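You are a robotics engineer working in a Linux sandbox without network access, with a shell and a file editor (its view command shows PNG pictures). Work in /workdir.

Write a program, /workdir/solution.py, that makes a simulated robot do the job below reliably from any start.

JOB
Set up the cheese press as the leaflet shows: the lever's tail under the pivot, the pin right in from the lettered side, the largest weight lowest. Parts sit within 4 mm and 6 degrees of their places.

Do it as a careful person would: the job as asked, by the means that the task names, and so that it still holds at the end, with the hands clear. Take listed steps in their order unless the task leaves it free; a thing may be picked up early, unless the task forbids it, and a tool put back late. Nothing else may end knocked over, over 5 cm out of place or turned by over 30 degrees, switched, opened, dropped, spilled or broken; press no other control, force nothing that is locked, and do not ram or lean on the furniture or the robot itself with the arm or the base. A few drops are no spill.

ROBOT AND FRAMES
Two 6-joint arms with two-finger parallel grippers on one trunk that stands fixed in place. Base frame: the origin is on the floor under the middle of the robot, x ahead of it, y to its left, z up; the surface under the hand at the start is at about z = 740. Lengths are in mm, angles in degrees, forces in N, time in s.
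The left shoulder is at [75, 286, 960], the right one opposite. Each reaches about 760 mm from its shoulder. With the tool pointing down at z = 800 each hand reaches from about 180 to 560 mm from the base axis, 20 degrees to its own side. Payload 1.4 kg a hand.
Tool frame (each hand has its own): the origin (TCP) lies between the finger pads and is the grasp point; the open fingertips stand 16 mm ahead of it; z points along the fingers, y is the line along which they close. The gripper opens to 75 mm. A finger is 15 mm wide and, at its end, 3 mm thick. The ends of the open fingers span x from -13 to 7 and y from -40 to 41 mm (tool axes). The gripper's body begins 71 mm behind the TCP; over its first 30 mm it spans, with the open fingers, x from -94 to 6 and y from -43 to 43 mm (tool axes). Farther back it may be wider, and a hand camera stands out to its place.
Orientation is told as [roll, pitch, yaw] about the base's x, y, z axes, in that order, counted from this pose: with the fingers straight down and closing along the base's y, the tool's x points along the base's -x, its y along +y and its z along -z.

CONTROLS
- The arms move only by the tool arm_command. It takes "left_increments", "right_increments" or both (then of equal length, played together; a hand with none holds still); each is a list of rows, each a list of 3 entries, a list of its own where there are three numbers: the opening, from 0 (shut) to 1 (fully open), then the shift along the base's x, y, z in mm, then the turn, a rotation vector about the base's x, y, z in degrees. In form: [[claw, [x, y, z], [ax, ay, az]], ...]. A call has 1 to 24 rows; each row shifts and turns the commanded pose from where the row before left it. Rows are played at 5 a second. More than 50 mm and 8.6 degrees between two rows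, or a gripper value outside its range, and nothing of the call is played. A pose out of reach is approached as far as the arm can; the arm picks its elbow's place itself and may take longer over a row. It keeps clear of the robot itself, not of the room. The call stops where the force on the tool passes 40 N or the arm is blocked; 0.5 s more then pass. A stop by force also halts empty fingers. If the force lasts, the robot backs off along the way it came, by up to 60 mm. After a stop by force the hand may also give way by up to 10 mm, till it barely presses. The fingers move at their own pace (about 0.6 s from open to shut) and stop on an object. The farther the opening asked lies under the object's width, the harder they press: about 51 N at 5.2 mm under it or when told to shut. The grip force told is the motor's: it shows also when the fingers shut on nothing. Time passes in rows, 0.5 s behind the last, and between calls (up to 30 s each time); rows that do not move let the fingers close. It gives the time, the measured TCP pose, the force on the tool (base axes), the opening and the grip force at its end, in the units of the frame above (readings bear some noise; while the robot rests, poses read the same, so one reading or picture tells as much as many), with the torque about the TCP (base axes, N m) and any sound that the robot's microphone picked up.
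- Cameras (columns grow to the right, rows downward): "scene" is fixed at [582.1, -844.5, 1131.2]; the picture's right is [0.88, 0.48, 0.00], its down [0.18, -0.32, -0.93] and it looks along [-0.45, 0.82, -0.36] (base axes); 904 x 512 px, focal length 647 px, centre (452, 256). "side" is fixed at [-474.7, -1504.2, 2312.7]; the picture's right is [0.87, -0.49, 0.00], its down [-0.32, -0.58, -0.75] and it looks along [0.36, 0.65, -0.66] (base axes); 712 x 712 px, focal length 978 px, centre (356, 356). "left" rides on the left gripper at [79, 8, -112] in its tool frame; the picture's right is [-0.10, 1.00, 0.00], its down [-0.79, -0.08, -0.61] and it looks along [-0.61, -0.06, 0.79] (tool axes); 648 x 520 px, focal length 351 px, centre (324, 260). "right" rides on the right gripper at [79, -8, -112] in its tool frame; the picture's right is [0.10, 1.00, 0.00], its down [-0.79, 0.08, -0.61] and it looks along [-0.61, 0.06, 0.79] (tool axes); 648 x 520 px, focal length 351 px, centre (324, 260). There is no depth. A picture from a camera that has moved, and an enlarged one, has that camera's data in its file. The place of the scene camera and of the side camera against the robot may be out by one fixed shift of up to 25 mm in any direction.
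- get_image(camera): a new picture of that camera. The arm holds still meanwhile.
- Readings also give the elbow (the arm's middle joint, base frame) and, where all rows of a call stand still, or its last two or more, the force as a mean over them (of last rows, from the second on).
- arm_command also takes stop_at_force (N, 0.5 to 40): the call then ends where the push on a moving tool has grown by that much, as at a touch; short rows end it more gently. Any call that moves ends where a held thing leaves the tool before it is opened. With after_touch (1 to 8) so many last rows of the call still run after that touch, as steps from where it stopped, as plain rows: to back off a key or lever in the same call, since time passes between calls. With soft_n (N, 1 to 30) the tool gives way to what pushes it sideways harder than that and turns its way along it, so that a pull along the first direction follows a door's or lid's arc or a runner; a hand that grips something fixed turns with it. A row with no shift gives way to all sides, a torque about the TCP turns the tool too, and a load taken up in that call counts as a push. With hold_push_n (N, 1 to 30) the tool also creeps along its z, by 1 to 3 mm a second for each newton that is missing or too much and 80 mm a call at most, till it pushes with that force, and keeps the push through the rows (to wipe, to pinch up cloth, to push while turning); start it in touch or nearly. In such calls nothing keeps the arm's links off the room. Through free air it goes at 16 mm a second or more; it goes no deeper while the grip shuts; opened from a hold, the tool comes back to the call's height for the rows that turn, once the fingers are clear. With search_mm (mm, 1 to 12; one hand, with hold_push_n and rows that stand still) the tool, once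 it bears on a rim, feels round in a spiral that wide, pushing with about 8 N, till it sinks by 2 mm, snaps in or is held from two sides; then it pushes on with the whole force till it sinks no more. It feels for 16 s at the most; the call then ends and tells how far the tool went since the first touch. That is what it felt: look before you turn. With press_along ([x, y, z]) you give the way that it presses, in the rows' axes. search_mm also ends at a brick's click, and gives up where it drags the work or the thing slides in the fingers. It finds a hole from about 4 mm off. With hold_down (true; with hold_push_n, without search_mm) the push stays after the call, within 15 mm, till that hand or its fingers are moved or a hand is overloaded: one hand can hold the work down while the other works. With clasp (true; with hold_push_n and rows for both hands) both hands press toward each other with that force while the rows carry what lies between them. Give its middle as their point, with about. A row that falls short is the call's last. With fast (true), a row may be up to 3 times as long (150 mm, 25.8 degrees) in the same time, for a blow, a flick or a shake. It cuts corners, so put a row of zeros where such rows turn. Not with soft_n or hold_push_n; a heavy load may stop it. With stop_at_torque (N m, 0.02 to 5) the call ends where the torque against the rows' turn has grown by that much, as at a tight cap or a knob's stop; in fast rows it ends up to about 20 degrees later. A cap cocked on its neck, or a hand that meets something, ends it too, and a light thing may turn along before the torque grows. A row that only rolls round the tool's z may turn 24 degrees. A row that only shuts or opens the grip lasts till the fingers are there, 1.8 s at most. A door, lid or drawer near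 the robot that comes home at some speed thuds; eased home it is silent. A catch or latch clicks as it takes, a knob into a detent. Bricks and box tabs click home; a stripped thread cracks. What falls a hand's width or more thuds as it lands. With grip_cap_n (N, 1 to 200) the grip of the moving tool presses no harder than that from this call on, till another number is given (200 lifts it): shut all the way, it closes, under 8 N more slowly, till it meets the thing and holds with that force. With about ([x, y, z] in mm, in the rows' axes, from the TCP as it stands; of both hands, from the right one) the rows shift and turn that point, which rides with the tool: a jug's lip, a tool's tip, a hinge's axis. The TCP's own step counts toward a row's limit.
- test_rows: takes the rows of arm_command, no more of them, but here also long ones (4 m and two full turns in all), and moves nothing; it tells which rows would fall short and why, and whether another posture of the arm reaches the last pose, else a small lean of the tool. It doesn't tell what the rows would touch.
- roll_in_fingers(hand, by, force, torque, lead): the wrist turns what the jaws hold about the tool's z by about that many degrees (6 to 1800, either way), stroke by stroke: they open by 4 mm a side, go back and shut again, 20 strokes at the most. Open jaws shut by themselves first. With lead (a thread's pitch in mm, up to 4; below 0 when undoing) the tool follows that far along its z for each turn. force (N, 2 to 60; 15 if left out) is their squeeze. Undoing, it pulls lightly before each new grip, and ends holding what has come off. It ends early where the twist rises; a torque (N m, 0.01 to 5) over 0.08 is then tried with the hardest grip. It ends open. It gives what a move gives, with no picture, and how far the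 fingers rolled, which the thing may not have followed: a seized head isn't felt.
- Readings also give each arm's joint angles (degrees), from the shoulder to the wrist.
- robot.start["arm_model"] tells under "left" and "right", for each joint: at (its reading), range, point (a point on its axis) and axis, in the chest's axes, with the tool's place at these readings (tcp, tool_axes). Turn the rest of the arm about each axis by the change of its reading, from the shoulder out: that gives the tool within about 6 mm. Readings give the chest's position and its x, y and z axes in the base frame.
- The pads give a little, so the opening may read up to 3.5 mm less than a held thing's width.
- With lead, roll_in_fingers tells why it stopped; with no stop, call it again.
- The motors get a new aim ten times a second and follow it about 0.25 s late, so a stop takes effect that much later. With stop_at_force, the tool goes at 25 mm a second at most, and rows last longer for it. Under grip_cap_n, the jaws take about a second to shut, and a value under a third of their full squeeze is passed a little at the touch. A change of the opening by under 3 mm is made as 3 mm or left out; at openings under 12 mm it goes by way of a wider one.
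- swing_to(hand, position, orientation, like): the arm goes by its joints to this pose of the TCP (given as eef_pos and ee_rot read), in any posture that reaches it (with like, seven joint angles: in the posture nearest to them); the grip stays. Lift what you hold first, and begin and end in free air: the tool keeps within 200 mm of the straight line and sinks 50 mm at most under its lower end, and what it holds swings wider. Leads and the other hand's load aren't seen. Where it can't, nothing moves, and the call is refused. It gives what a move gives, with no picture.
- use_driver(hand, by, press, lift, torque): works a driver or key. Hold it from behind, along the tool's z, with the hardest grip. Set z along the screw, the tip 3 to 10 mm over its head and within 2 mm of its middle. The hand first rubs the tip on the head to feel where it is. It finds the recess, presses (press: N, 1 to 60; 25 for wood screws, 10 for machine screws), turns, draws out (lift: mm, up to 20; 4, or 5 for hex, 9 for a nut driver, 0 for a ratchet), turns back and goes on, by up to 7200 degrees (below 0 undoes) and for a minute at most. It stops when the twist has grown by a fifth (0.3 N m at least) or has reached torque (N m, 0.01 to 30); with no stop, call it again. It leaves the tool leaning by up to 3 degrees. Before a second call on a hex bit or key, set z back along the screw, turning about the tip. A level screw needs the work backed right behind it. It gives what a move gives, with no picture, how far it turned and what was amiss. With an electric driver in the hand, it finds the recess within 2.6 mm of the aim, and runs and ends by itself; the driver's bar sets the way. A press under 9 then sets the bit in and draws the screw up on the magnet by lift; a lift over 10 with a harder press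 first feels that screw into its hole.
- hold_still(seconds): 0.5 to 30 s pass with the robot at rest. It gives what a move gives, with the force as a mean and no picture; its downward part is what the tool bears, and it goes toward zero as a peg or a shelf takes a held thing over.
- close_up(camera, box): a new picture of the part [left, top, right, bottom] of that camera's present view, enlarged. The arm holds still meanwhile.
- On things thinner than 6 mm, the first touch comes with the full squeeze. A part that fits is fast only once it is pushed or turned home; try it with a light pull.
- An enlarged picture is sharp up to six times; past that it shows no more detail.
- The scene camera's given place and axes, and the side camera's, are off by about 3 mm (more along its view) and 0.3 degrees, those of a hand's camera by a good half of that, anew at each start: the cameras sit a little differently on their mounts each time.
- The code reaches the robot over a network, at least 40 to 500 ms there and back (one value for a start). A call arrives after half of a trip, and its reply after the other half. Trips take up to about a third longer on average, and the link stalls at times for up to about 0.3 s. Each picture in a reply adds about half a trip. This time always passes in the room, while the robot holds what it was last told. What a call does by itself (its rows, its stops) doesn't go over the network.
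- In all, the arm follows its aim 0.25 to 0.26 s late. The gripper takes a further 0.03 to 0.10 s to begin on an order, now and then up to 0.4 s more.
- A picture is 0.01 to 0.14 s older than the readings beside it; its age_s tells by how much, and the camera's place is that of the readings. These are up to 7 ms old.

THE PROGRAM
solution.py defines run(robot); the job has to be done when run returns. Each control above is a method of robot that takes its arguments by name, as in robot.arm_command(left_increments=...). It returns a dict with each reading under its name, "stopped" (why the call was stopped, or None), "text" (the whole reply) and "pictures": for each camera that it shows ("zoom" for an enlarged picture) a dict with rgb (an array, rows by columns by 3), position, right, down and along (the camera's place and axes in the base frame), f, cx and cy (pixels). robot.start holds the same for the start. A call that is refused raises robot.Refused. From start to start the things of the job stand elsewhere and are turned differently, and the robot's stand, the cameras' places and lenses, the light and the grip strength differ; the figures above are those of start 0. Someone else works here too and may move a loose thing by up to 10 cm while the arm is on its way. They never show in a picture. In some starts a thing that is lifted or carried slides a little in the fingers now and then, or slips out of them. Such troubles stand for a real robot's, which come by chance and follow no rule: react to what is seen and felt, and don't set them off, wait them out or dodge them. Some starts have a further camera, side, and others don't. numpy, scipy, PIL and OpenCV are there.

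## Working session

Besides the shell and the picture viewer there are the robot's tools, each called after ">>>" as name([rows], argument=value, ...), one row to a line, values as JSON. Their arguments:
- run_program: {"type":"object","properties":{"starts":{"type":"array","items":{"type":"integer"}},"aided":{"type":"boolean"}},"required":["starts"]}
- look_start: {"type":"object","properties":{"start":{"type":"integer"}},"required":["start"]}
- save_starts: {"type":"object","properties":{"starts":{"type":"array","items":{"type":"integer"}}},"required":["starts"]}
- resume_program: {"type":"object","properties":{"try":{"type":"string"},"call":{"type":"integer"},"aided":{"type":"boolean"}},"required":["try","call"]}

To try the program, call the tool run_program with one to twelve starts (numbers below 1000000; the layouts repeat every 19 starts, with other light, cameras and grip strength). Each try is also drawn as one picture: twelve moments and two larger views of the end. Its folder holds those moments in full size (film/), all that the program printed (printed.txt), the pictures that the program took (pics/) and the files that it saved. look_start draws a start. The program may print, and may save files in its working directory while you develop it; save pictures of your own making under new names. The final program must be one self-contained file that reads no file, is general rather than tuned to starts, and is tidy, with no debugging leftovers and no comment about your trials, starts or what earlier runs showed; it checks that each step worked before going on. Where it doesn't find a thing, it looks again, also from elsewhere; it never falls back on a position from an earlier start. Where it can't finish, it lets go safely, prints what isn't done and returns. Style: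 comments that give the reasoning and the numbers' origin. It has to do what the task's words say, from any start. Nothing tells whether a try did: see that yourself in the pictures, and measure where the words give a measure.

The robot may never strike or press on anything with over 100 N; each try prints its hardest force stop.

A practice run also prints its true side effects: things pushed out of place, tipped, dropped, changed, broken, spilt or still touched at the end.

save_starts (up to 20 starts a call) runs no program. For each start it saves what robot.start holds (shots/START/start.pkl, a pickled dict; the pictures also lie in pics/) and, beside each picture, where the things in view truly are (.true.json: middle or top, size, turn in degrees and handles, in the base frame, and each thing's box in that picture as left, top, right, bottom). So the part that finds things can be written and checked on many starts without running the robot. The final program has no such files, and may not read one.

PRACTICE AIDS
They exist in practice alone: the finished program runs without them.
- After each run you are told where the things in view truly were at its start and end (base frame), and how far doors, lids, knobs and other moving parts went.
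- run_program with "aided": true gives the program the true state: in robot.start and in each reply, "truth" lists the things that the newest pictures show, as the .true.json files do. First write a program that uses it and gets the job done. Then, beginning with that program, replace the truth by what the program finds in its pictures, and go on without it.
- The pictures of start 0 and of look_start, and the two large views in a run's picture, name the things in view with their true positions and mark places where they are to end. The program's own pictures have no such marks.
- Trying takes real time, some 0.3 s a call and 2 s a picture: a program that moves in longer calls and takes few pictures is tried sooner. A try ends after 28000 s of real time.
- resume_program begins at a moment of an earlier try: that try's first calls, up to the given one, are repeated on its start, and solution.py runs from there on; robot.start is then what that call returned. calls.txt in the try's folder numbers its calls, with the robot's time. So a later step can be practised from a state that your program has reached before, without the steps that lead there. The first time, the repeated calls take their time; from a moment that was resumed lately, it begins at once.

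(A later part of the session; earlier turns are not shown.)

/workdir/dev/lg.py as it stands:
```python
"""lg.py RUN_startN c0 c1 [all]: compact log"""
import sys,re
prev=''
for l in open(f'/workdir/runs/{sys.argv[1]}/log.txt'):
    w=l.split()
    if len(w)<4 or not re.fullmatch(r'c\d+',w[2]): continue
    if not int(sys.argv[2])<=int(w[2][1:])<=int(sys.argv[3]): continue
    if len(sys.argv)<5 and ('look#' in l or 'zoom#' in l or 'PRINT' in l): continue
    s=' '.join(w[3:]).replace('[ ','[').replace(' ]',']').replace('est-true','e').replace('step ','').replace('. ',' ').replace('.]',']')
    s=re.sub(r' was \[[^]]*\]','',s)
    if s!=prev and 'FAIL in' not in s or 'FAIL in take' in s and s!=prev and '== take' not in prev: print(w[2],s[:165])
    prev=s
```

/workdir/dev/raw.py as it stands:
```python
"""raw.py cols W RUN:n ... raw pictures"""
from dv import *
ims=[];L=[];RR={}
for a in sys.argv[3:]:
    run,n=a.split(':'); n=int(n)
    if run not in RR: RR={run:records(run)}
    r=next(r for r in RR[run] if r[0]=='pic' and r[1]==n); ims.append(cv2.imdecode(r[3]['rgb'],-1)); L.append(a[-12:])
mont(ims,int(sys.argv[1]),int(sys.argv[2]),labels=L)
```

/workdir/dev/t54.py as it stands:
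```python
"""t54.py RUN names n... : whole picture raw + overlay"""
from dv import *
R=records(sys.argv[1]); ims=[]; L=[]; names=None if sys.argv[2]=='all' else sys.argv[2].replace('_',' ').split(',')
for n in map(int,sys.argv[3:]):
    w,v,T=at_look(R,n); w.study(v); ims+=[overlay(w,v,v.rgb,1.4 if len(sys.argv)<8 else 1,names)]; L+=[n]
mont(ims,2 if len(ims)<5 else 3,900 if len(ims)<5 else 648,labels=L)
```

View /workdir/m.png

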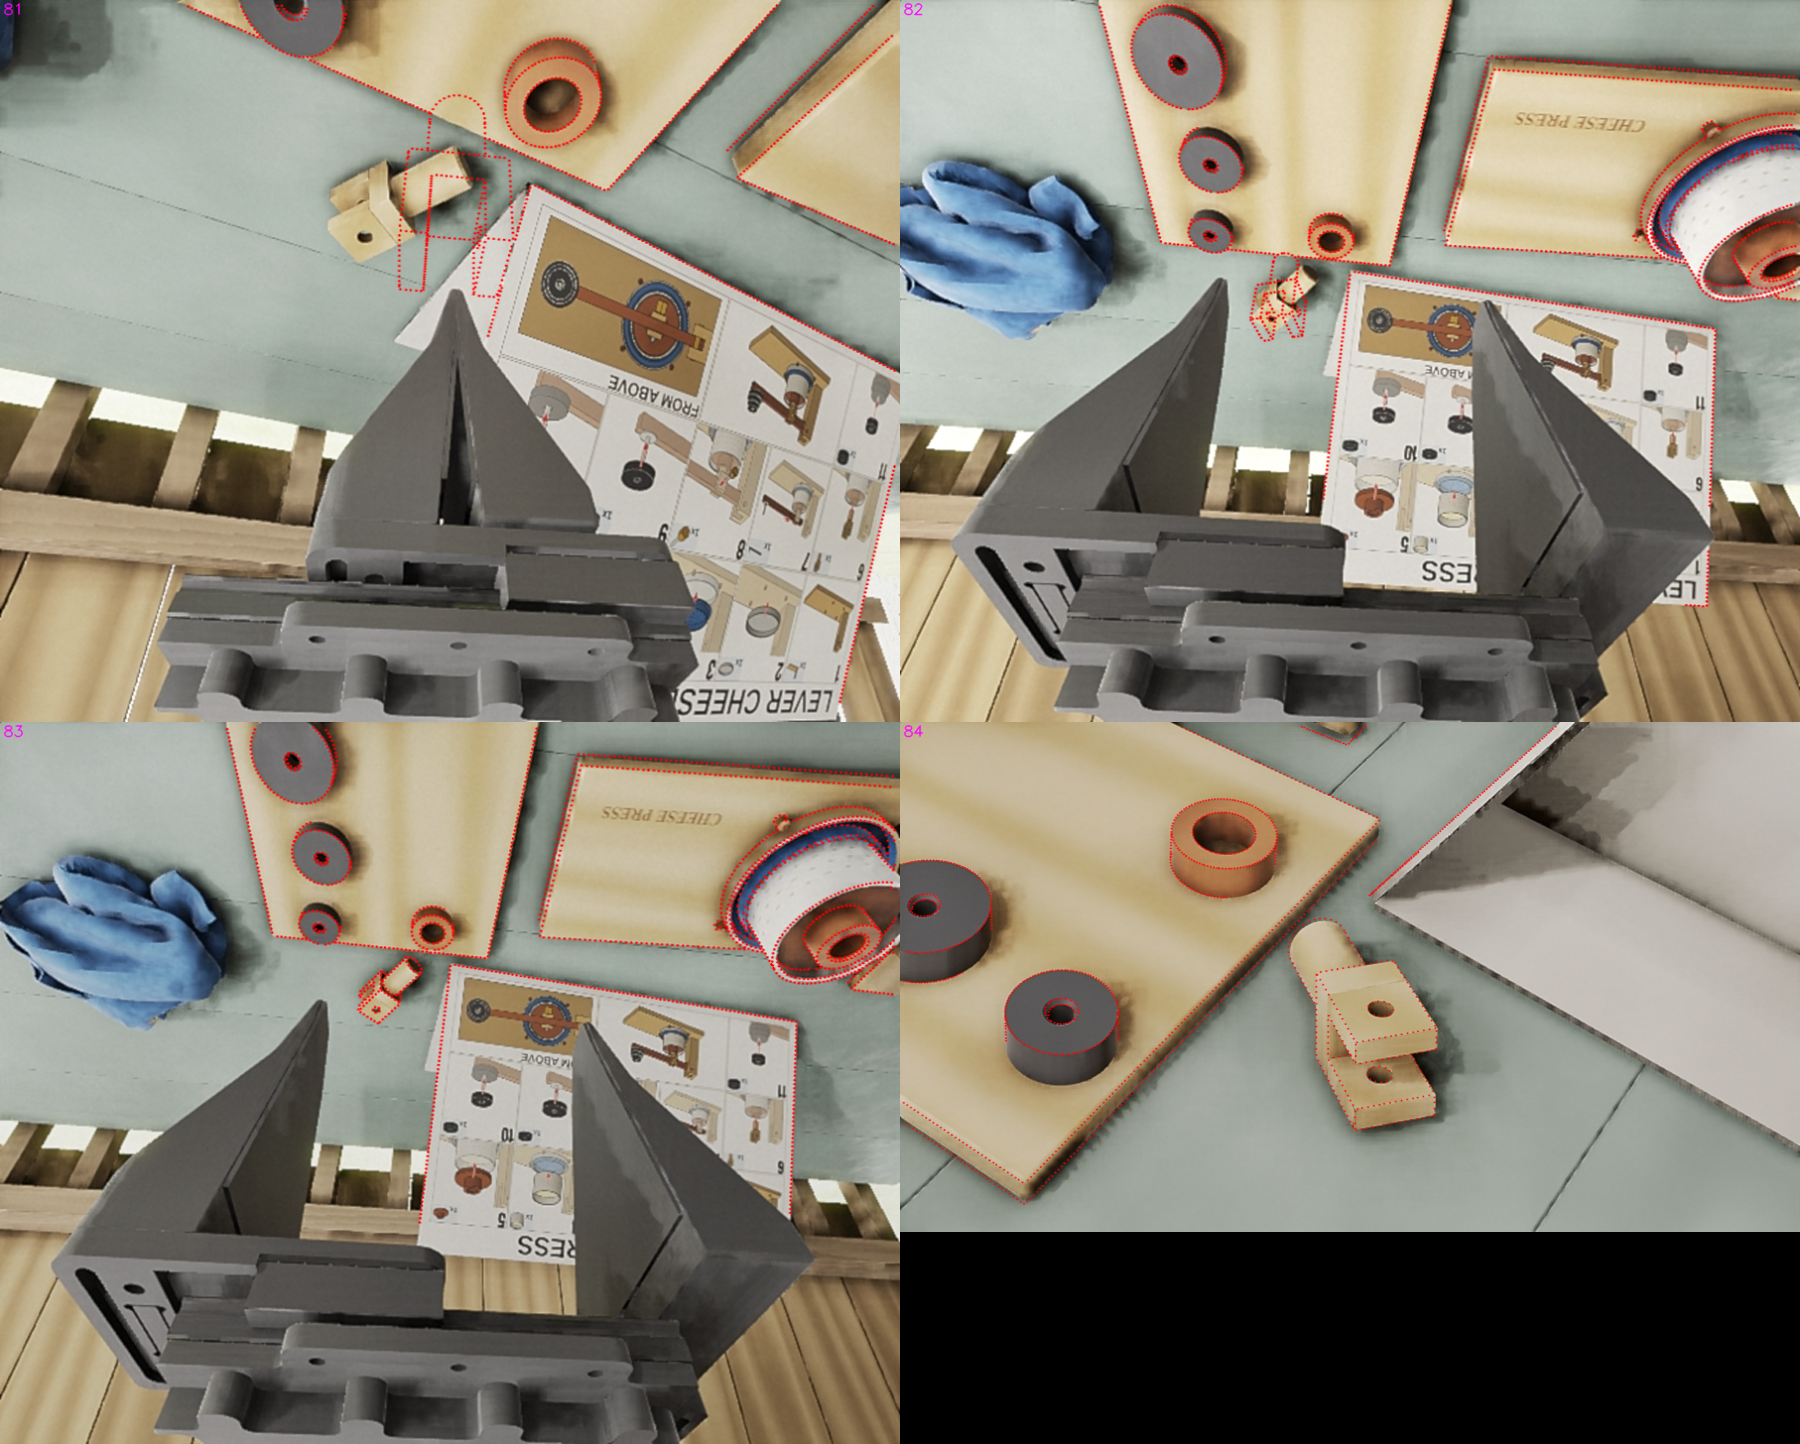

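```bash
cd /workdir; python3 dev/lg.py 024_start30 520 672 | cut -c1-200 | head -150
```

```text
c527 f miss [-0.2 -1.6 3.7 -0 -0.5 0.1] ex -2.0 lead [0.7 1.2 3.7] true [104 -168.3 22] e [0.4 -1.4 -1.4] F [-0.8, 0.8, 0.6]
c530 T miss [-0.1 -1.6 -1.2 0.2 -0.5 0.2] ex -0.8 lead [0.7 0.8 2.5] true [103 -168.2 21] e [1.3 -1.4 -1.5] F [-1.1, -1.5, 1.6]
c531 grip 32.8 -> 32.6
c531 LEFT pin true [106.9 -162.7 10] e [-2.6 -6.9 9.5]
c534 glanced true [102.7 -167.6 9] e [-2.5 -2 8.1]
c534 wide pin 0.0 False
c534 fault plunger 0.92 [-1.7 -0.7 -0.3] [0.1 0.8 -0.4]
c534 fault lever 0.97 [1.6 0 -1.2] [0.1 0.6 0]
c534 == take pin
c534 PLAN pin right cost 1.7 home pad [-17 0 2.2] lean 12
c543 grip 0 -> 19.4
c546 == bring pin
c546 PLAN pin right cost 0.1 home pad [-16.6 -0.3 3.6] lean 12
c553 fault lever 0.96 [1.6 0 -1.2] [0.2 0.6 0]
c556 f miss [-2 3.9 5.6 0.7 1.1 0.2] ex 1.9 lead [4 2.1 6.1] true [3 -68.4 143] e [-0 -0.4 1] F [6.4, 5.4, 1.2]
c559 f miss [-0.5 -2.1 -0.1 -0.1 -0.1 -0] ex -1.6 lead [1.7 0.6 5.5] true [-3.1 -70.2 149] e [0.2 0 1.5] F [3.0, 3.7, -0.8]
c562 f miss [-1.5 2.8 -1.2 0.4 0.1 -0] ex 0.7 lead [3.3 1.6 3.4] true [2.1 -64.4 150] e [-0.2 0.1 1.3] F [6.8, 5.2, 0.1]
c565 f miss [-0.7 -0.9 -4 -0.3 -0.4 -0.1] ex 1.8 lead [2 0.7 -0.4] true [-1.7 -65.2 154] e [-0.1 0.1 0.5] F [-5.6, -3.6, -2.1]
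c568 f miss [-1.6 -0.4 -0.9 -0.1 -0.4 -0.1] ex -1.2 lead [1.6 1.7 -0.8] true [-0.9 -64.3 150] e [-0.4 0.1 1.4] F [1.8, 2.0, 1.0]
c569 glanced true [-0.8 -63.3 150] e [-0.3 -1.3 0.7]
c572 f miss [1 -0.5 0.7 -0 -0.4 -0.3] ex -0.4 lead [-0.4 -1 0.8] true [-0.6 -62.3 149] e [-0.6 -1 0.7] F [1.5, 2.2, 0.7]
c575 T miss [3.6 0.8 4.9 0.4 -1.1 -0.3] ex 1.2 lead [1.3 -3.5 5.4] true [0.6 -56.3 146] e [0.1 -1 0.2] F [6.7, 6.2, 1.1]
c575 retreat 4 2
c579 b miss [-2 -2.8 -3.3 -0.5 -0.1 0.7] ex 1.1 lead [-2.2 -0.5 -0.1] true [-2.5 -60.2 154] e [-0.3 -0.6 0.8] F [-5.5, -4.5, -2.6]
c582 b miss [0.5 -1.3 0.4 -0.3 -0.3 -0.7] ex -0.9 lead [-3.1 -1 0.8] true [-0.4 -64.2 150] e [-0.8 -0.3 0.3] F [-5.1, -5.3, -1.8]
c585 f miss [0.9 -1.5 -1 -0.1 -0.3 -0.3] ex -0.7 lead [-1 -1 -0.4] true [-1.6 -64.2 151] e [-0.2 -0.7 0.5] F [0.0, -1.2, 0.7]
c586 glanced true [-1.6 -64.2 151] e [-0.2 -1 -0]
c589 f miss [0.1 4.8 4.3 1 0.3 -0.2] ex 3.6 lead [5.2 0.1 4.5] true [4.3 -59.4 145] e [0 -1.1 0.4] F [5.9, 5.5, -0.3]
c592 f miss [1.5 -0.2 -0.6 -0.2 0.1 -0.1] ex -0.1 lead [4.7 -1.4 3.6] true [-0.5 -61.3 150] e [-0.2 -0.7 0.5] F [-1.5, -0.7, -1.9]
c595 T miss [-0.8 0.2 -0 -0.2 0.2 0.6] ex -1.8 lead [0.4 0.8 3.7] true [-0.4 -50.3 150] e [0.3 -0.8 0.1] F [7.1, 5.5, 0.4]
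c598 T miss [-0.5 0.1 0.5 -0.2 0.1 0.7] ex -1.8 lead [0.6 1.3 4.2] true [-0.1 -42.3 150] e [0.4 -1.4 -0.3] F [6.1, 4.3, 0.4]
c601 T miss [-0.1 -0.4 -0 -0.3 0.1 0.4] ex -2.0 lead [0.2 1.3 4] true [0.4 -35.3 150] e [-0.2 -1.3 0.3] F [5.5, 4.5, -0.5]
c604 T miss [-1.3 -0.5 -0.1 0 0.2 0.3] ex -2.2 lead [-0.4 2.6 4] true [-0.4 -27.2 150] e [0 -1.1 0.4] F [4.5, 3.8, -0.1]
c607 T miss [0.2 0 0.1 -0.2 0.3 0] ex -2.1 lead [-0.2 2.3 4.1] true [-0.1 -21.2 150] e [0.3 -1.5 0.2] F [5.7, 5.2, 0.2]
c610 T miss [1.6 0 -0.4 -0.4 0.1 0.1] ex -1.0 lead [-0 0.8 3.7] true [0.1 -15.3 151] e [0.3 -1.6 -0.2] F [6.2, 3.9, -0.5]
c611 grip 32.8 -> 32.3
c611 LEFT pin true [-0.2 -16.3 150] e [0.3 -0.7 0.6]
c614 glanced true [-0.2 -16.3 150] e [0.2 0.2 0.2]
c618 HOME pin true [-0.2 -16.3 150] e [0.3 0.1 -0.2] turn [1.5 -2 91]
c618 fault follower 0.93 [-2.7 1.5 -0.3] [-0 -0.1 86.5]
c618 fault lever 2.34 [0.6 4.2 -1.2] [0.6 0.6 1.3]
c618 fault follower 0.93 [-2.7 1.5 -0.3] [-0 -0.1 86.5]
c618 fault lever 2.34 [0.6 4.2 -1.2] [0.6 0.6 1.3]
c618 == take lever
c618 PLAN lever right cost 0.3 home pad [70 0 16.8] lean -0
c625 grip 0 -> 15.4
c625 == push lever 14
c627 retreat 14 13
c630 b miss [3 -2.2 2.1 0.2 -1.2 -1] ex 2.2 lead [-2.8 1.6 2.2] true [0 0 140] e [1.4 -1 0.5] F [-5.3, -4.3, -3.6]
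c633 f miss [2.9 -0.6 2.1 -0 -0.7 0] ex 2.1 lead [-2.4 0.3 2.3] true [-0.1 -1.1 140] e [1.7 -0 -0.1] F [-4.5, -3.6, -0.9]
c636 f miss [1.5 0 2.9 -0.4 -0.7 0.3] ex 0.7 lead [-3.4 0.1 3.1] true [0.9 -1.1 139] e [2.2 -0.3 0.1] F [5.2, 1.5, 2.6]
c639 f miss [0.7 0.6 2.4 -0.3 -0.5 0.3] ex -0.1 lead [-3.7 -0.5 2.6] true [1.9 -2.2 140] e [1.8 0.2 -0.6] F [-2.7, -2.1, -1.6]
c642 T miss [-2.5 2.7 -2.4 0.1 1 0.8] ex 1.4 lead [2.3 -2.1 0.2] true [1.9 -2 139] e [1.5 0.4 -0.1] F [4.9, 2.9, 3.0]
c645 T miss [-2.6 1 -1.1 0.5 0.1 0.2] ex 1.5 lead [4.6 -2.7 -0.9] true [3 -0.1 138] e [0.3 -0.9 0.6] F [-3.7, -1.8, 0.9]
c648 T miss [-2 -0.3 -1.2 0.7 0.2 -0.3] ex 0.9 lead [6.1 -2.2 -2] true [2 0.1 138] e [0.7 -0.4 0.7] F [-4.8, -1.6, 3.1]
c651 T miss [-1.2 -0.1 -1.2 0.5 0.3 -0.3] ex 0.1 lead [6.8 -2.1 -3.2] true [1 0.1 138] e [0.9 -0.5 0.6] F [-4.9, -1.6, 4.0]
c654 T miss [-0.6 -0 -1 0.4 -0.3 -0.3] ex -0.5 lead [7.1 -2.1 -4.2] true [0 0.2 138] e [1.2 -0.6 1.1] F [-5.2, -2.6, 5.0]
c656 grip 28 -> 28.3
c656 LEFT lever true [1 -0.9 137] e [0.8 -1.2 2.3]
c659 glanced true [1 -0.9 137] e [-0.2 -0.1 1.3]
c659 fault lever 1.03 [0.2 -0.8 -1.3] [-0.1 0.6 0.2]
c659 HOME lever true [1 -0.9 137] e [-0.2 -0.1 1.3] turn [-0.1 0.6 0.2]
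c659 == take large weight
c659 FAIL in take no hand can reach the large weight and bring it on
c661 wide large weight 6.0 False
c662 glanced true [61.1 318.8 10] e [-122.9 -422.6 3]
c662 wide large weight 6.0 False
c663 == locate large weight
c664 find large weight False [385 -417 750]
c669 find large weight True (array([407.7, -111.1, 785]), 'tilt 38') [385 -417 750]
c669 fault lever 0.98 [0.2 -0.6 -1.2] [-0.2 0.6 0.1]
c669 == take large weight
c669 FAIL in take no hand can reach the large weight and bring it on
c672 glanced true [61.1 318.8 10] e [-31.6 -304.2 36.5]
c672 wide large weight 0.0 False
c672 fault lever 0.98 [0.2 -0.6 -1.2] [-0.1 0.6 0.1]
c672 == take large weight
c672 FAIL in take no hand can reach the large weight and bring it on
```

```bash
cd /workdir; python3 dev/lg.py 024_start31 222 330 all | cut -c1-200 | head -120
```

```text
c223 look#105 r base:0.64 plung:0.74 leafl:0.31! mold:0.67 follo:0.74
c224 zoom#106 r plung:0.74 base:0.79 mold:0.68 follo:0.83 leafl:0.60
c224 f miss [-0.1 -0.4 0.7 -0.1 0.1 -0.3] ex -0.4 lead [-0.3 0.2 4] true [0 1.6 114] e [0.6 1.3 0.5] F [2.3, 3.7, -0.1]
c226 look#107 r base:0.61 plung:0.75 leafl:0.31! follo:0.67 mold:0.69
c227 zoom#108 r plung:0.76 base:0.77 follo:0.76 mold:0.68 leafl:0.68
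c227 T miss [-0.2 -1.7 -2.6 -0 -0.1 -0.1] ex 0.2 lead [-1.2 0.2 1.4] true [1 1.6 109] e [0.1 0.3 0.3] F [5.4, 6.6, 0.1]
c229 look#109 r base:0.60 plung:0.75 leafl:0.30! follo:0.66 mold:0.67
c230 zoom#110 r plung:0.75 follo:0.77 mold:0.69 base:0.78 leafl:0.65
c230 T miss [-0.3 -1.1 -0.3 0 -0 -0.1] ex -2.1 lead [-1.9 0.3 1.2] true [1 0.6 106] e [0.2 1.1 1] F [5.9, 7.1, 1.1]
c232 look#111 r base:0.60 plung:0.76 leafl:0.29! follo:0.62 mold:0.56
c233 zoom#112 r plung:0.75 follo:0.79 mold:0.69 base:0.78 leafl:0.56
c233 T miss [-0.2 -0.6 -0.4 0.1 -0 -0.1] ex -2.0 lead [-2.3 0.4 0.7] true [1 0.6 100] e [0.1 0.7 0.8] F [5.3, 5.8, -0.9]
c235 look#113 r base:0.59 plung:0.78 leafl:0.30! follo:0.68 mold:0.62
c236 zoom#114 r plung:0.75 follo:0.78 mold:0.66 base:0.79 leafl:0.46!
c236 T miss [-0.1 -1.3 -3.7 -0 -0.1 -0] ex 1.3 lead [-3.3 0.3 -3] true [1 0.6 97] e [0 1.2 0.8] F [2.1, 2.3, 1.2]
c238 look#115 r base:0.56 plung:0.75 leafl:0.27! follo:0.64 mold:0.60
c239 zoom#116 r plung:0.76 mold:0.65 follo:0.75 base:0.76
c239 T miss [0 -1.3 0 -0 -0.1 -0] ex -2.4 lead [-4.3 0.3 -2.2] true [0.9 -0.4 93] e [-0 2.2 1] F [3.9, 3.1, 0.8]
c241 look#117 r base:0.56 plung:0.75 leafl:0.29! mold:0.55 follo:0.60
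c242 zoom#118 r plung:0.77 follo:0.82 mold:0.46! base:0.77 leafl:0.60
c242 T miss [-1 0.3 -1 -0.4 -0.1 -0.4] ex -0.3 lead [-3.5 1.3 -3.3] true [0.9 -0.4 88] e [0.9 0.5 0.7] F [3.2, 2.0, 1.0]
c243 grip 40 -> 39.6
c243 LEFT plunger true [1 0.6 88] e [0.9 -0.5 0.7]
c245 look#119 r base:0.65 plung:0.74 leafl:0.35! mold:0.29!
c246 zoom#120 s base:0.66 plung:0.68 mold:0.79 leftB:0.65 follo:0.68 plate:0.66 pan:0.80 lever:0.80
c246 glanced true [1 0.6 88] e [0.9 0.6 0.4]
c246 HOME plunger true [1 0.6 88] e [0.9 0.6 0.4] turn [-0 -0.3 2.1]
c246 == take lever
c246 PLAN lever left cost 14.6 down [405.8 355.1 750] pad [40 0 16.8] lean -0
c251 look#121 l lever:0.84 leftB:0.96 base:0.61 leafl:0.93
c253 look#122 l lever:0.87 leftB:0.96 leafl:0.95
c255 look#123 l lever:0.85 leftB:0.95 leafl:0.93
c257 look#124 l lever:0.86 leftB:0.96 leafl:0.89
c259 grip 0 -> 15.3
c260 DROPPED lever at 24 gap 0.0 None
c260 PRINT lever: dev drop
c261 == locate lever
c262 look#125 l leftB:0.95 lever:0.87 leafl:0.66 base:0.56
c262 find lever False [443 414.1 739]
c265 look#126 l leftB:0.84 lever:0.31! base:0.62 leafl:0.02! pan:0.81 plate:0.69
c265 find lever False [443 414.1 739]
c268 look#127 l base:0.66 leftB:0.90 pan:0.83 lever:0.27! leafl:0.19! plate:0.67 rightB:0.85 mold:0.74 plung:0.68 holde:0.82 follo:0.55
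c268 find lever False [443 414.1 739]
c271 look#128 l base:0.70 leftB:0.95 leafl:0.47! plung:0.54 plate:0.64 pan:0.86 mold:0.75 follo:0.00! rightB:0.00!
c271 find lever False [443 414.1 739]
c276 look#129 r base:0.72 rightB:0.93 leafl:0.58 pan:0.73 plate:0.62 leftB:0.75 mold:0.63
c278 look#130 r rightB:0.90 large:0.80 mediu:0.79 pin:0.73 base:0.72 small:0.77 holde:0.73 leafl:0.20! pan:0.73
c280 look#131 r rightB:0.83 pin:0.72 large:0.72 base:0.63 small:0.69 mediu:0.71
c285 look#132 l base:0.75 plung:0.67 mold:0.76 pan:0.90 plate:0.77 rightB:0.90 leafl:0.72 follo:0.64
c289 look#133 r rightB:0.86 base:0.71 pan:0.68 pin:0.58 leafl:0.72 large:0.81 mold:0.68 plate:0.73 mediu:0.74 holde:0.71 follo:0.51 small:0.73 plung:0.70
c289 find lever False [443 414.1 739]
c289 PRINT lever: the lever is nowhere to be seen
c290 == locate lever
c291 look#134 r rightB:0.85 base:0.72 pan:0.70 plung:0.65 leafl:0.65 plate:0.68 pin:0.68 mold:0.77 large:0.82 follo:0.54 mediu:0.77 holde:0.72 small:0.75
c291 find lever False [443 414.1 739]
c294 look#135 r base:0.73 rightB:0.94! leafl:0.56 pan:0.73 plate:0.61 leftB:0.78 mold:0.65
c294 find lever False [443 414.1 739]
c296 look#136 r rightB:0.91 large:0.79 base:0.74 mediu:0.75 pin:0.74 small:0.76 holde:0.74 leafl:0.18! pan:0.73
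c296 find lever False [443 414.1 739]
c298 look#137 r rightB:0.83 pin:0.74 large:0.73 base:0.62 small:0.71 mediu:0.72
c298 find lever False [443 414.1 739]
c302 look#138 l leftB:0.85 lever:0.19! base:0.66 leafl:0.03! pan:0.83 plate:0.67
c305 look#139 l base:0.66 leftB:0.90 pan:0.82 lever:0.28! leafl:0.23! plate:0.64 rightB:0.86 mold:0.76 plung:0.64 holde:0.82 follo:0.49!
c308 look#140 r rightB:0.84 base:0.70 pan:0.68 pin:0.58 leafl:0.73 large:0.77 mold:0.67 plate:0.71 mediu:0.75 holde:0.70 small:0.73 follo:0.57 plung:0.67
c312 look#141 l base:0.70 leftB:0.95 leafl:0.48! plung:0.59 plate:0.64 pan:0.87 mold:0.77 follo:0.00! rightB:0.00!
c314 look#142 l base:0.76 plung:0.71 mold:0.77 pan:0.92 plate:0.75 rightB:0.90 leafl:0.76 follo:0.64 holde:0.76
c314 find lever False [443 414.1 739]
c314 PRINT lever: the lever is nowhere to be seen
c316 == locate lever
c317 look#143 l base:0.89 mold:0.78 plung:0.62 rightB:0.84 pan:0.90 plate:0.76 leafl:0.47! follo:0.63 large:0.81 pin:0.61 mediu:0.81
c317 find lever False [443 414.1 739]
c319 look#144 l leftB:0.85 lever:0.19! base:0.65 leafl:0.04! pan:0.80 plate:0.62
c319 find lever False [443 414.1 739]
c322 look#145 l base:0.68 leftB:0.91 pan:0.86 lever:0.28! leafl:0.20! plate:0.72 rightB:0.84 mold:0.74 plung:0.68 holde:0.81 follo:0.56
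c322 find lever False [443 414.1 739]
c325 look#146 l base:0.69 leftB:0.95 leafl:0.48! plung:0.52 pan:0.86 plate:0.67 mold:0.69 rightB:0.00!
c325 find lever False [443 414.1 739]
c330 look#147 r base:0.71 rightB:0.93 leafl:0.58 pan:0.72 plate:0.62 leftB:0.75 mold:0.67
```

```bash
cd /workdir/dev; export OMP_NUM_THREADS=1; python3 t54.py 024_start31 all 124 125 126 127; cp ../m.png /tmp/m1.png; grep -n "large" ../runs/024_start30/log.txt | head -40 | cut -c1-200; grep -n "c66[0-9]" ../runs/024_start30/log.txt | cut -c1-220
```

```text
10: 298  56.3 c25 find large weight True (array([485.5,  21.1, 763.5]), 'tilt 45') [ 385. -417.  750.]
27: 431 128.9 c43 look#16 r base:0.91 pan:0.77 small:0.00! leafl:0.93 large:0.01! mediu:0.01! holde:0.03!
28: 437 131.9 c45 look#17 r pan:0.77 base:0.91 small:0.00! leafl:0.93 large:0.00! mediu:0.02! holde:0.05!
30: 441 134.8 c47 look#18 r pan:0.77 base:0.92 small:0.00! leafl:0.93 large:0.00! mediu:0.02! holde:0.04!
32: 445 137.3 c49 look#19 r pan:0.78 base:0.92 small:0.01! leafl:0.93 large:0.00! mediu:0.02! holde:0.04!
34: 449 137.3 c50 zoom#20 s base:0.57! pan:0.72 follo:0.85 leftB:0.74 mold:0.05! leafl:0.80 plate:0.74 rightB:0.71! large:0.19! lever:0.92
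36: 454 141.3 c52 look#21 r pan:0.79 base:0.90 small:0.00! leafl:0.93 large:0.01! mediu:0.02! holde:0.00!
38: 459 144.3 c54 look#22 r pan:0.79 base:0.91 small:0.00! leafl:0.94 large:-0.00! mediu:0.02!
40: 464 147.1 c56 look#23 r pan:0.76 base:0.91 small:0.00! leafl:0.93 mediu:0.01! large:-0.01!
44: 472 153.8 c59 look#24 r base:0.88 pan:0.80 small:0.00! large:-0.00! mediu:0.00! leafl:0.78 holde:0.06! plung:0.00! rightB:0.00!
45: 475 153.8 c60 zoom#25 s base:0.58! pan:0.70 follo:0.83 leftB:0.59 leafl:0.85 rightB:0.69! large:0.20! mold:0.02! holde:0.01! mediu:0.01! lever:0.00! small:-0.04!
57: 516 190.5 c74 look#30 r base:0.81 plate:0.77 pan:0.77 leafl:0.74 mediu:0.01! small:0.01! leftB:0.73 rightB:0.78 large:0.00! holde:0.00!
58: 522 194.4 c76 look#31 r plate:0.72 pan:0.78 base:0.81 leafl:0.89 follo:0.78 small:0.10! large:0.00!
59: 527 197.3 c78 look#32 r plate:0.72 pan:0.76 base:0.85 leafl:0.82 follo:0.78 small:0.10! large:0.00!
61: 532 200.1 c80 look#33 r plate:0.72 pan:0.77 base:0.85 leafl:0.90 follo:0.79 small:0.10! large:0.00!
63: 536 202.9 c82 look#34 r plate:0.72 pan:0.78 base:0.84 leafl:0.84 follo:0.81 small:0.05! large:0.00!
65: 539 202.9 c83 zoom#35 s base:0.57 plate:0.72 pan:0.73 mold:0.02! leftB:0.57 leafl:0.81 rightB:0.70! mediu:-0.03! follo:0.91 large:0.12! lever:0.52 holde:-0.01!
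67: 544 207.1 c85 look#36 r plate:0.72 pan:0.78 leafl:0.74 base:0.84 follo:0.81 small:0.05! large:0.00!
69: 549 209.6 c87 look#37 r plate:0.72 pan:0.79 base:0.86 leafl:0.74 follo:0.79 small:0.07! large:0.00!
71: 554 212.7 c89 look#38 r pan:0.79 plate:0.71 base:0.83 leafl:0.88 follo:0.76 small:0.06! large:0.30!
73: 560 215.7 c91 look#39 r pan:0.78 plate:0.71 leafl:0.72 base:0.86 follo:0.76 large:0.18! small:0.13!
77: 567 222.4 c94 look#40 r plate:0.77 pan:0.83 base:0.83 leafl:0.83 small:0.08! follo:0.81 large:0.12! holde:0.08! rightB:0.00!
78: 569 222.4 c95 zoom#41 s base:0.56 pan:0.81 plate:0.67 follo:0.79 leftB:0.71 mediu:0.04! mold:0.17! rightB:0.62 leafl:0.86 large:0.10! small:0.12! lever:0.63 holde:0.02!
93: 587 238.8 c101 look#45 r mold:0.04! leftB:0.87 lever:0.78 rightB:0.17! leafl:0.64 small:0.01! large:0.00! mediu:-0.00!
95: 594 245.8 c103 look#46 r base:0.70 pan:0.89 plate:0.79 plung:0.19! leftB:0.91 leafl:0.83 rightB:0.55 mediu:0.04! mold:0.10! small:0.04! holde:0.12! large:0.06!
97: 601 251.3 c105 look#47 r base:0.70 follo:0.79 pan:0.87 plate:0.78 plung:0.02! leafl:0.61 rightB:0.70 leftB:0.00! mediu:0.07! small:0.00! large:0.02!
102: 619 273.2 c114 look#50 l leftB:0.90 lever:0.77 base:0.68 mold:0.04! pan:0.81 leafl:0.79 rightB:0.19! plate:0.76 mediu:0.48! large:0.53 small:0.38! holde:0.00!
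103: 626 277.1 c116 look#51 l mold:0.08! rightB:0.18! base:0.81 leftB:0.95 leafl:0.91 plate:0.76 pan:0.87 plung:0.34! mediu:0.31! small:0.31! large:0.21! follo:0.87 holde:0.60
104: 635 289.0 c120 look#52 r base:0.65 pan:0.83 plate:0.77 leafl:0.71 follo:0.79 small:0.00! mediu:0.03! large:0.00! rightB:0.49! holde:0.00! leftB:0.83
105: 643 296.2 c123 look#53 l base:0.57 leftB:0.92 mold:0.01! leafl:0.85 lever:0.72 rightB:0.33! pan:0.84 mediu:0.63 plate:0.79 small:0.66 large:0.54
109: 717 333.3 c126 look#54 r mold:0.53 base:0.74 pan:0.78 plate:0.75 plung:0.08! small:0.01! mediu:0.02! follo:0.67 large:0.03! rightB:0.50! leafl:0.92 leftB:0.83
110: 722 337.4 c128 look#55 r mold:0.53 base:0.69 pan:0.82 plate:0.73 plung:0.14! small:0.07! large:0.05! mediu:0.01! leafl:0.67 follo:0.77 rightB:0.00!
111: 726 341.2 c130 look#56 r mold:0.57 base:0.62 pan:0.76 plate:0.74 plung:0.10! large:0.08! small:0.06! leafl:0.90 follo:0.78
112: 730 344.2 c132 look#57 r mold:0.60 base:0.63 pan:0.80 plate:0.73 plung:0.10! large:0.08! small:0.05! leafl:0.94 follo:0.75 mediu:-0.00!
114: 743 352.8 c136 look#58 r mold:0.60 base:0.67 pan:0.83 plate:0.74 small:0.01! mediu:0.01! plung:0.17! large:0.01! rightB:0.28! leafl:0.85 follo:0.00! leftB:0.74
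117: 749 357.0 c138 look#59 r mold:0.68 base:0.86 follo:0.80 pan:0.87 plate:0.72 leftB:0.78 mediu:0.05! rightB:0.62 small:-0.00! lever:0.74 large:0.00!
123: 769 367.2 c145 zoom#63 s base:0.61 mold:0.72 pan:0.81 lever:0.75 plate:0.69 leafl:0.71 rightB:0.56 mediu:-0.01! leftB:0.00! holde:-0.03! large:0.05!
139: 811 392.1 c160 look#70 r base:0.79 mold:0.70 pan:0.90 plate:0.76 rightB:0.60 mediu:0.00! leftB:0.00! leafl:0.86 lever:0.83 small:-0.00! large:0.00!
140: 814 392.1 c161 zoom#71 s base:0.59 pan:0.80 mold:0.69 lever:0.80 plate:0.75 leafl:0.82 rightB:0.58 mediu:-0.01! holde:-0.03! large:0.08! leftB:0.91
152: 874 430.9 c176 look#76 r follo:0.77 base:0.71 mold:0.73 pan:0.84 plate:0.72 leafl:0.90 small:-0.00! mediu:0.02! large:0.01! holde:0.00! rightB:0.00!
643:2733 1379.2 c661 look#339 r base:0.88 pan:0.87 leftB:0.80 plate:0.71 lever:0.85 rightB:0.69 plung:0.83 mold:0.69 mediu:0.01! leafl:0.85 small:0.00! large:-0.01! follo:0.65 pin:0.44!
644:2733 1379.2 c661    wide large weight 6.0 False
645:2736 1379.2 c662 zoom#340 s base:0.61! pan:0.81 mold:0.83 plate:0.74 follo:0.71 leftB:0.77 mediu:-0.00! leafl:0.92 plung:0.78 holde:-0.02! large:0.03! rightB:0.52
646:2736 1379.2 c662    glanced true [ 61.1 318.8  10. ] est-true [-122.9 -422.6    3. ]
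647:2736 1379.2 c662    wide large weight 6.0 False
648:2736 1379.2 c662 FAIL in back_off the large weight is not where it was left
649:2736 1379.2 c662 FAIL in back_off the large weight is not where it was left
650:2736 1379.2 c662 PRINT large weight: the large weight is not where it was left
651:2737 1383.1 c663 == locate large weight
652:2739 1383.1 c664 look#341 r base:0.89 pan:0.86 leftB:0.80 plate:0.72 rightB:0.69 lever:0.86 plung:0.82 mold:0.68 leafl:0.79 mediu:0.01! small:-0.00! large:-0.01! follo:0.65 pin:0.44!
653:2743 1383.1 c664 find large weight False  [ 385. -417.  750.]
654:2754 1395.9 c667 look#342 r base:0.65 pan:0.88 mold:0.80 leafl:0.59 plate:0.69 plung:0.77 follo:0.57 lever:0.82 leftB:0.00!
655:2756 1395.9 c667 find large weight False  [ 385. -417.  750.]
656:2762 1402.3 c669 look#343 r pan:0.84 base:0.67 plate:0.73 leafl:0.71 mold:0.78
657:2765 1402.3 c669 find large weight True (array([ 407.7, -111.1,  785. ]), 'tilt 38') [ 385. -417.  750.]
658:2765 1402.3 c669    fault lever 0.98 [ 0.2 -0.6 -1.2] [-0.2  0.6  0.1]
659:2765 1402.3 c669 == take large weight
660:2772 1402.3 c669 FAIL in choose no hand can reach the large weight and bring it on
661:2772 1402.3 c669 FAIL in take no hand can reach the large weight and bring it on
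662:2772 1402.3 c669 PRINT large weight: no hand can reach the large weight and bring it on
```

View /tmp/m1.png

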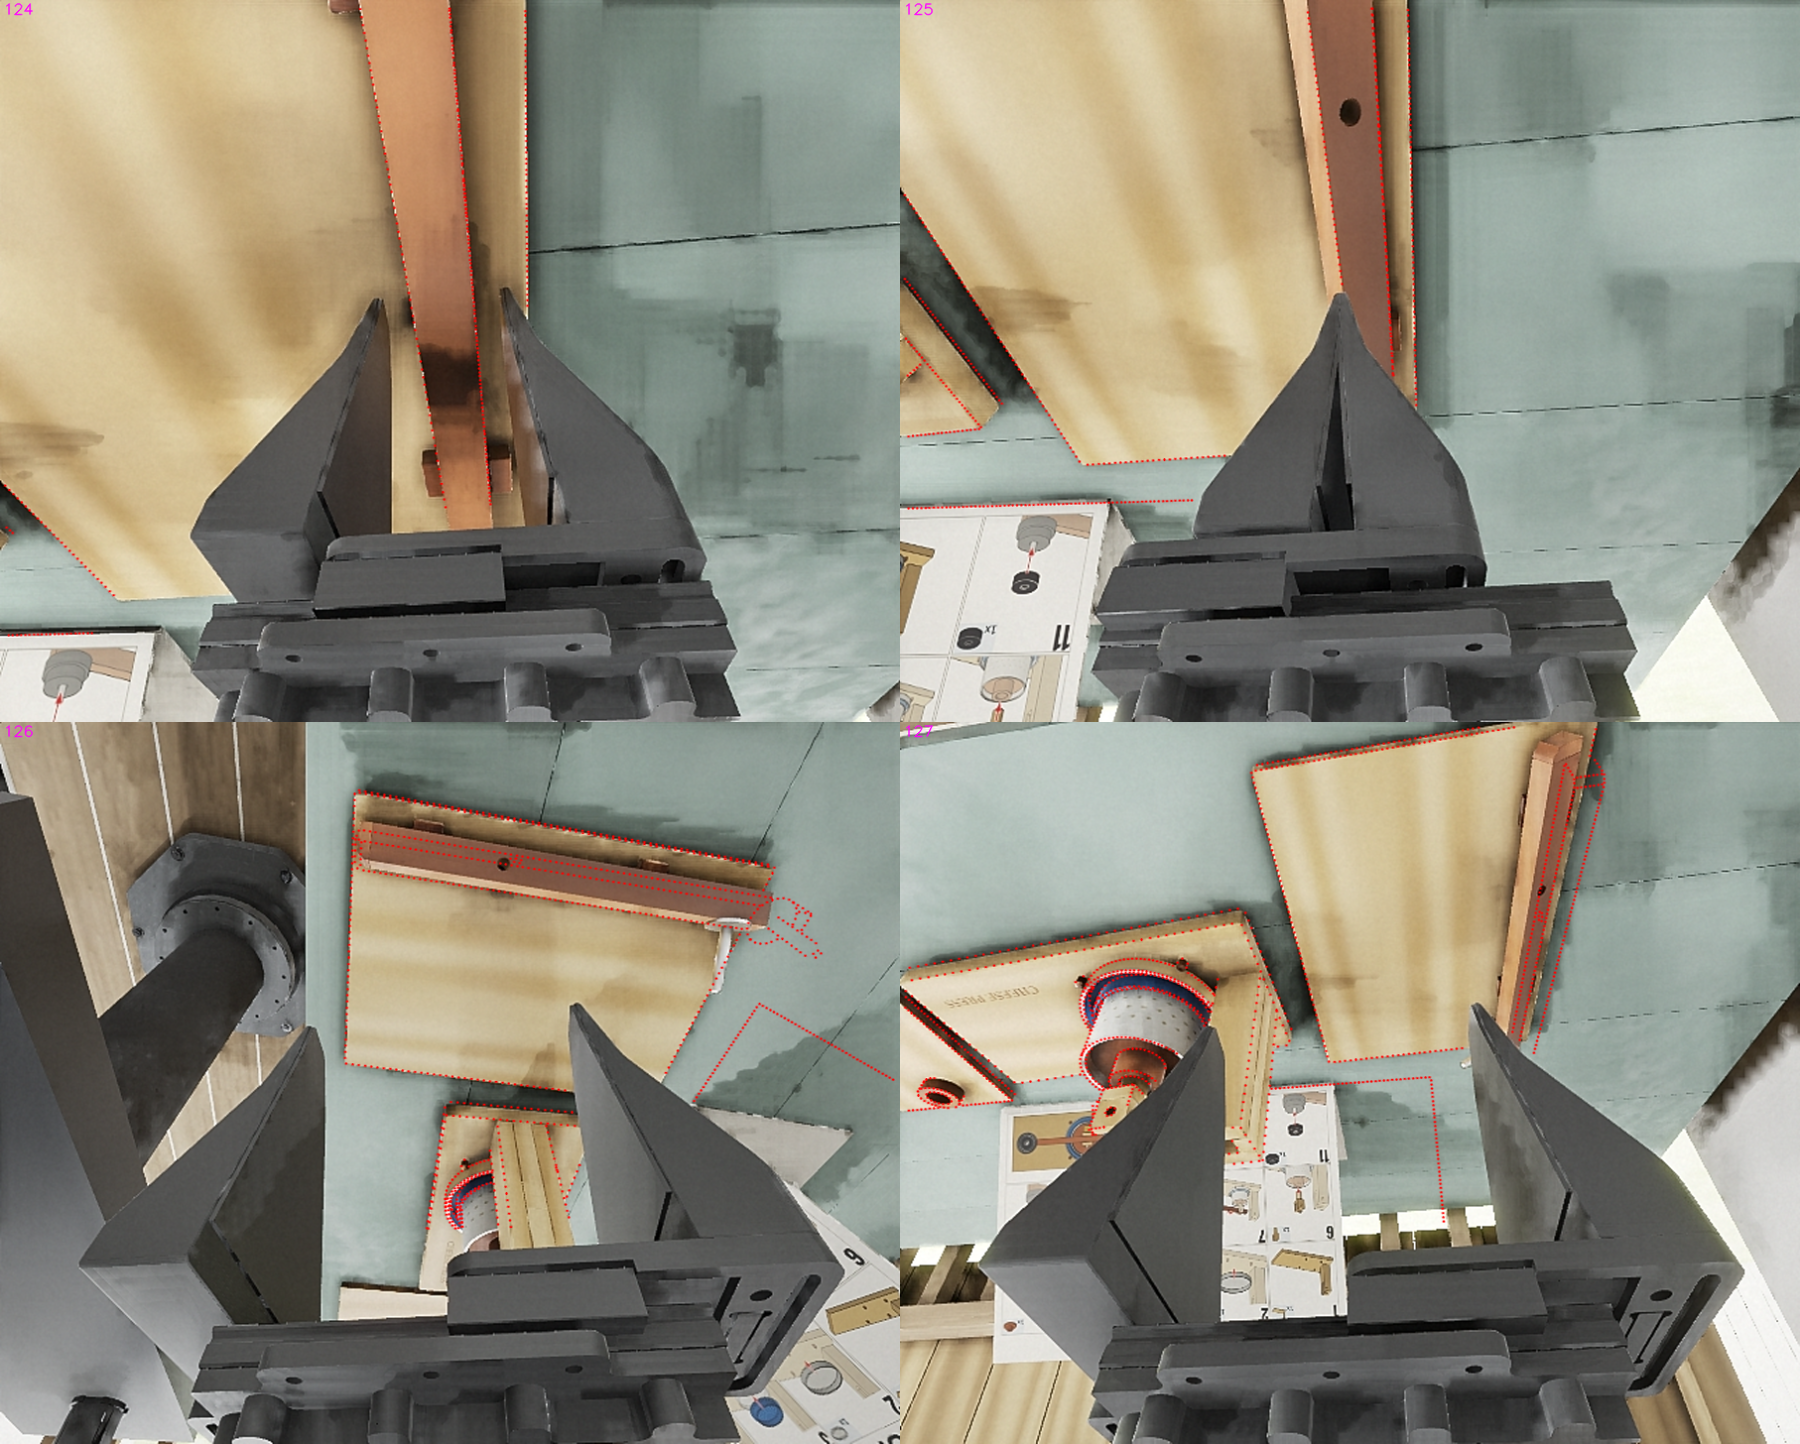

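```bash
cd /workdir; head -24 runs/024_start30/log.txt | cut -c1-220; echo; head -16 runs/024_start31/log.txt | cut -c1-220; cat dev/replay.py; cat dev/t65.py
```

```text
 210  56.3 c25 find mold True (array([301.4, 150.6, 758.2]), 'tilt 14') [ 296. -289.  750.]
 212  56.3 c25 find follower True (array([ 439.6, -309.6,  747.8]), 'tilt 0') [ 435. -305.  750.]
 258  56.3 c25 find pan True (array([295.1, 155.3, 744.2]), 'tilt 1') [300. 162. 750.]
 260  56.3 c25 find plate True (array([455.1, 193.6, 744.2]), 'tilt 1') [457. 193. 750.]
 263  56.3 c25 find lever True (array([324.9, 306.1, 742.9]), 'tilt 1') [328.  309.9 750. ]
 271  56.3 c25 find base True (array([436.3, -97. , 739.8]), 'tilt 0') [435.  -96.3 739.5]
 276  56.3 c25 find right board True (array([372.1,  -7.5, 740. ]), 'tilt 0') [ 405. -355.  740.]
 278  56.3 c25 find left board True (array([375. , 226.7, 739.8]), 'tilt 0') [377. 224. 740.]
 281  56.3 c25 find leaflet True (array([591.6, -19. , 740.4]), 'tilt 0') [591.6 -19.6 740.5]
 298  56.3 c25 find large weight True (array([485.5,  21.1, 763.5]), 'tilt 45') [ 385. -417.  750.]
 309  56.3 c25 find medium weight True (array([394.7,  22.4, 769.3]), 'tilt 45') [ 455. -417.  750.]
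 319  56.3 c25 find small weight True (array([441.4,  19.2, 763.9]), 'tilt 45') [ 548. -417.  750.]
 319  56.3 c25 find pin False  [ 295. -417.  759.]
 344  56.3 c25 find plunger True (array([ 203.2, -151.2,  740.9]), 'tilt 1') [ 545. -354.  750.]
 348  56.3 c25 find holder True (array([512.1,  -0.9, 759.7]), 'tilt 52') 
 357  56.3 c25 == take pan
 358  56.3 c25 PLAN pan right cost 2.3 home pad [ 0.  60.6 14.2] lean -25
 387  98.9 c29 look#10 r mold:0.10! pan:0.81 plate:0.80 leftB:0.92 rightB:0.04! base:0.89
 391 102.7 c31 look#11 r mold:0.14! pan:0.80 rightB:0.04! leftB:0.94 plate:0.77 base:0.88
 395 106.2 c33 look#12 r pan:0.79 mold:0.08! rightB:0.03! leftB:0.94 plate:0.61 base:0.76
 398 108.7 c35 look#13 r pan:0.80 mold:0.07! rightB:0.04! leftB:0.93 plate:0.60 base:0.79
 405 113.0 c37  grip 0 -> 4.5
 411 117.0 c39 look#14 r mold:0.09! pan:0.81 plate:0.76 leftB:0.92 rightB:0.04! base:0.89
 411 117.0 c39 == bring pan

  50  54.4 c24 find mold True (array([ 387.7, -215. ,  746.7]), 'tilt 2') [ 389. -215.  750.]
  51  54.4 c24 find follower True (array([ 532.3, -199.6,  744.7]), 'tilt 1') [ 535. -205.  750.]
  53  54.4 c24 find pan True (array([416.8, 325.4, 742.8]), 'tilt 3') [416. 322. 750.]
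  55  54.4 c24 find plate True (array([570.3, 328. , 742.1]), 'tilt 0') [571. 325. 750.]
  60  54.4 c24 find lever True (array([438.1, 440.4, 743.3]), 'tilt 0') [439.  437.1 750. ]
  83  54.4 c24 find base True (array([525.3, 101.4, 739.9]), 'tilt 0') [525.4  99.9 739.5]
  90  54.4 c24 find right board True (array([ 505.2, -255.6,  739.8]), 'tilt 0') [ 505. -255.  740.]
 102  54.4 c24 find left board True (array([490.2, 355.9, 739.8]), 'tilt 0') [491. 353. 740.]
 122  54.4 c24 find leaflet True (array([684. , 153.7, 740. ]), 'tilt 0') [680.6  34.4 740.5]
 144  54.4 c24 find large weight True (array([ 483.8, -315.3,  750.3]), 'tilt 0') [ 485. -317.  750.]
 147  54.4 c24 find medium weight True (array([ 553.8, -315.5,  750. ]), 'tilt 0') [ 555. -317.  750.]
 149  54.4 c24 find small weight True (array([ 613.9, -315.5,  749.6]), 'tilt 1') [ 615. -317.  750.]
 153  54.4 c24 find pin True (array([ 394. , -315. ,  759.4]), 'tilt 0') [ 395. -317.  759.]
 238  54.4 c24 find plunger True (array([ 628.5, -232.8,  749.3]), 'tilt 0') [ 628. -234.  750.]
 240  54.4 c24 find holder True (array([ 619.2, -204. ,  749.9]), 'tilt 1') 
 255  54.4 c24 == take pan
"""replay.py RUN_startN : offline survey from the recorded replies (timing, memory, accuracy)"""
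from dv import *
import resource
np.set_printoptions(suppress=True,precision=1,linewidth=200)
class Replay:
    class Refused(Exception): pass
    def __init__(s,run):
        s.R=[]
        with open(f'/workdir/runs/{run}/rec.pkl','rb') as f:
            while sum(r[0]=='pic' for r in s.R)<9: s.R.append(pickle.load(f))
        s.start=s.R[0][1]; s.pics=[i for i,r in enumerate(s.R) if r[0]=='pic']; s.k=0
    def arm_command(s,**kw):
        i=s.pics[min(s.k,8)]
        return next(r for r in s.R[i::-1] if r[0]=='call')[3]
    def get_image(s,camera):
        r=s.R[s.pics[s.k]]; s.k+=1; p=dict(r[3]); p['rgb']=cv2.imdecode(p['rgb'],-1); s.T=r[4]
        return {'pictures':{camera:p}}
if __name__=='__main__':
    r=Replay(sys.argv[1]); j=Job(r); j.go_to=lambda hand,*a,**k: j.world.assume(j.world.posture_of(r.arm_command())); j.park=lambda h: j.world.assume(j.world.posture_of(r.arm_command()))
    t=time.process_time(); j.survey(); w=j.world
    print('cpu %.0f s'%(time.process_time()-t),'peak MB',resource.getrusage(resource.RUSAGE_SELF).ru_maxrss//1024,'lost',j.lost)
    for n in w.things():
        if n in r.T and n!='base': print(n,(w.relative(n,'base')[0]-inv(r.T['base'])@r.T[n])[:3,3],end='; ')
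from replay import *
for run in sys.argv[1:]:
    r=Replay(run); j=Job(r); j.go_to=lambda hand,*a,**k: j.world.assume(j.world.posture_of(r.arm_command())); j.park=lambda h: j.world.assume(j.world.posture_of(r.arm_command()))
    t=time.process_time(); j.survey(); w=j.world; out=[]
    for n in w.things():
        if n in r.T and n!='base':
            e=(w.relative(n,'base')[0]-inv(r.T['base'])@r.T[n])[:3,3]
            if norm(e)>4 or tilt_of(w.pose(n))>4 or n in('leaflet',): out.append('%s %s t%.0f'%(n,e,tilt_of(w.pose(n))))
    for n in ('pan','pin','small weight','lever'):
        try: p=j.planner.choose(n); out.append('%s:%s %.0f%s'%(n[:3],p.hand[0],p.cost,'' if p.home else 'v'))
        except Failure as e: out.append(n+' NOPLAN')
    print(run,'%.0fs'%(time.process_time()-t),j.lost or '','; '.join(out),flush=True)
```

```bash
cd /workdir/dev; export OMP_NUM_THREADS=1; python3 raw.py 3 640 $(for i in 1 2 3 4 5 6 7 8 9; do echo 024_start30:$i; done)
```

```text
(no output)
```

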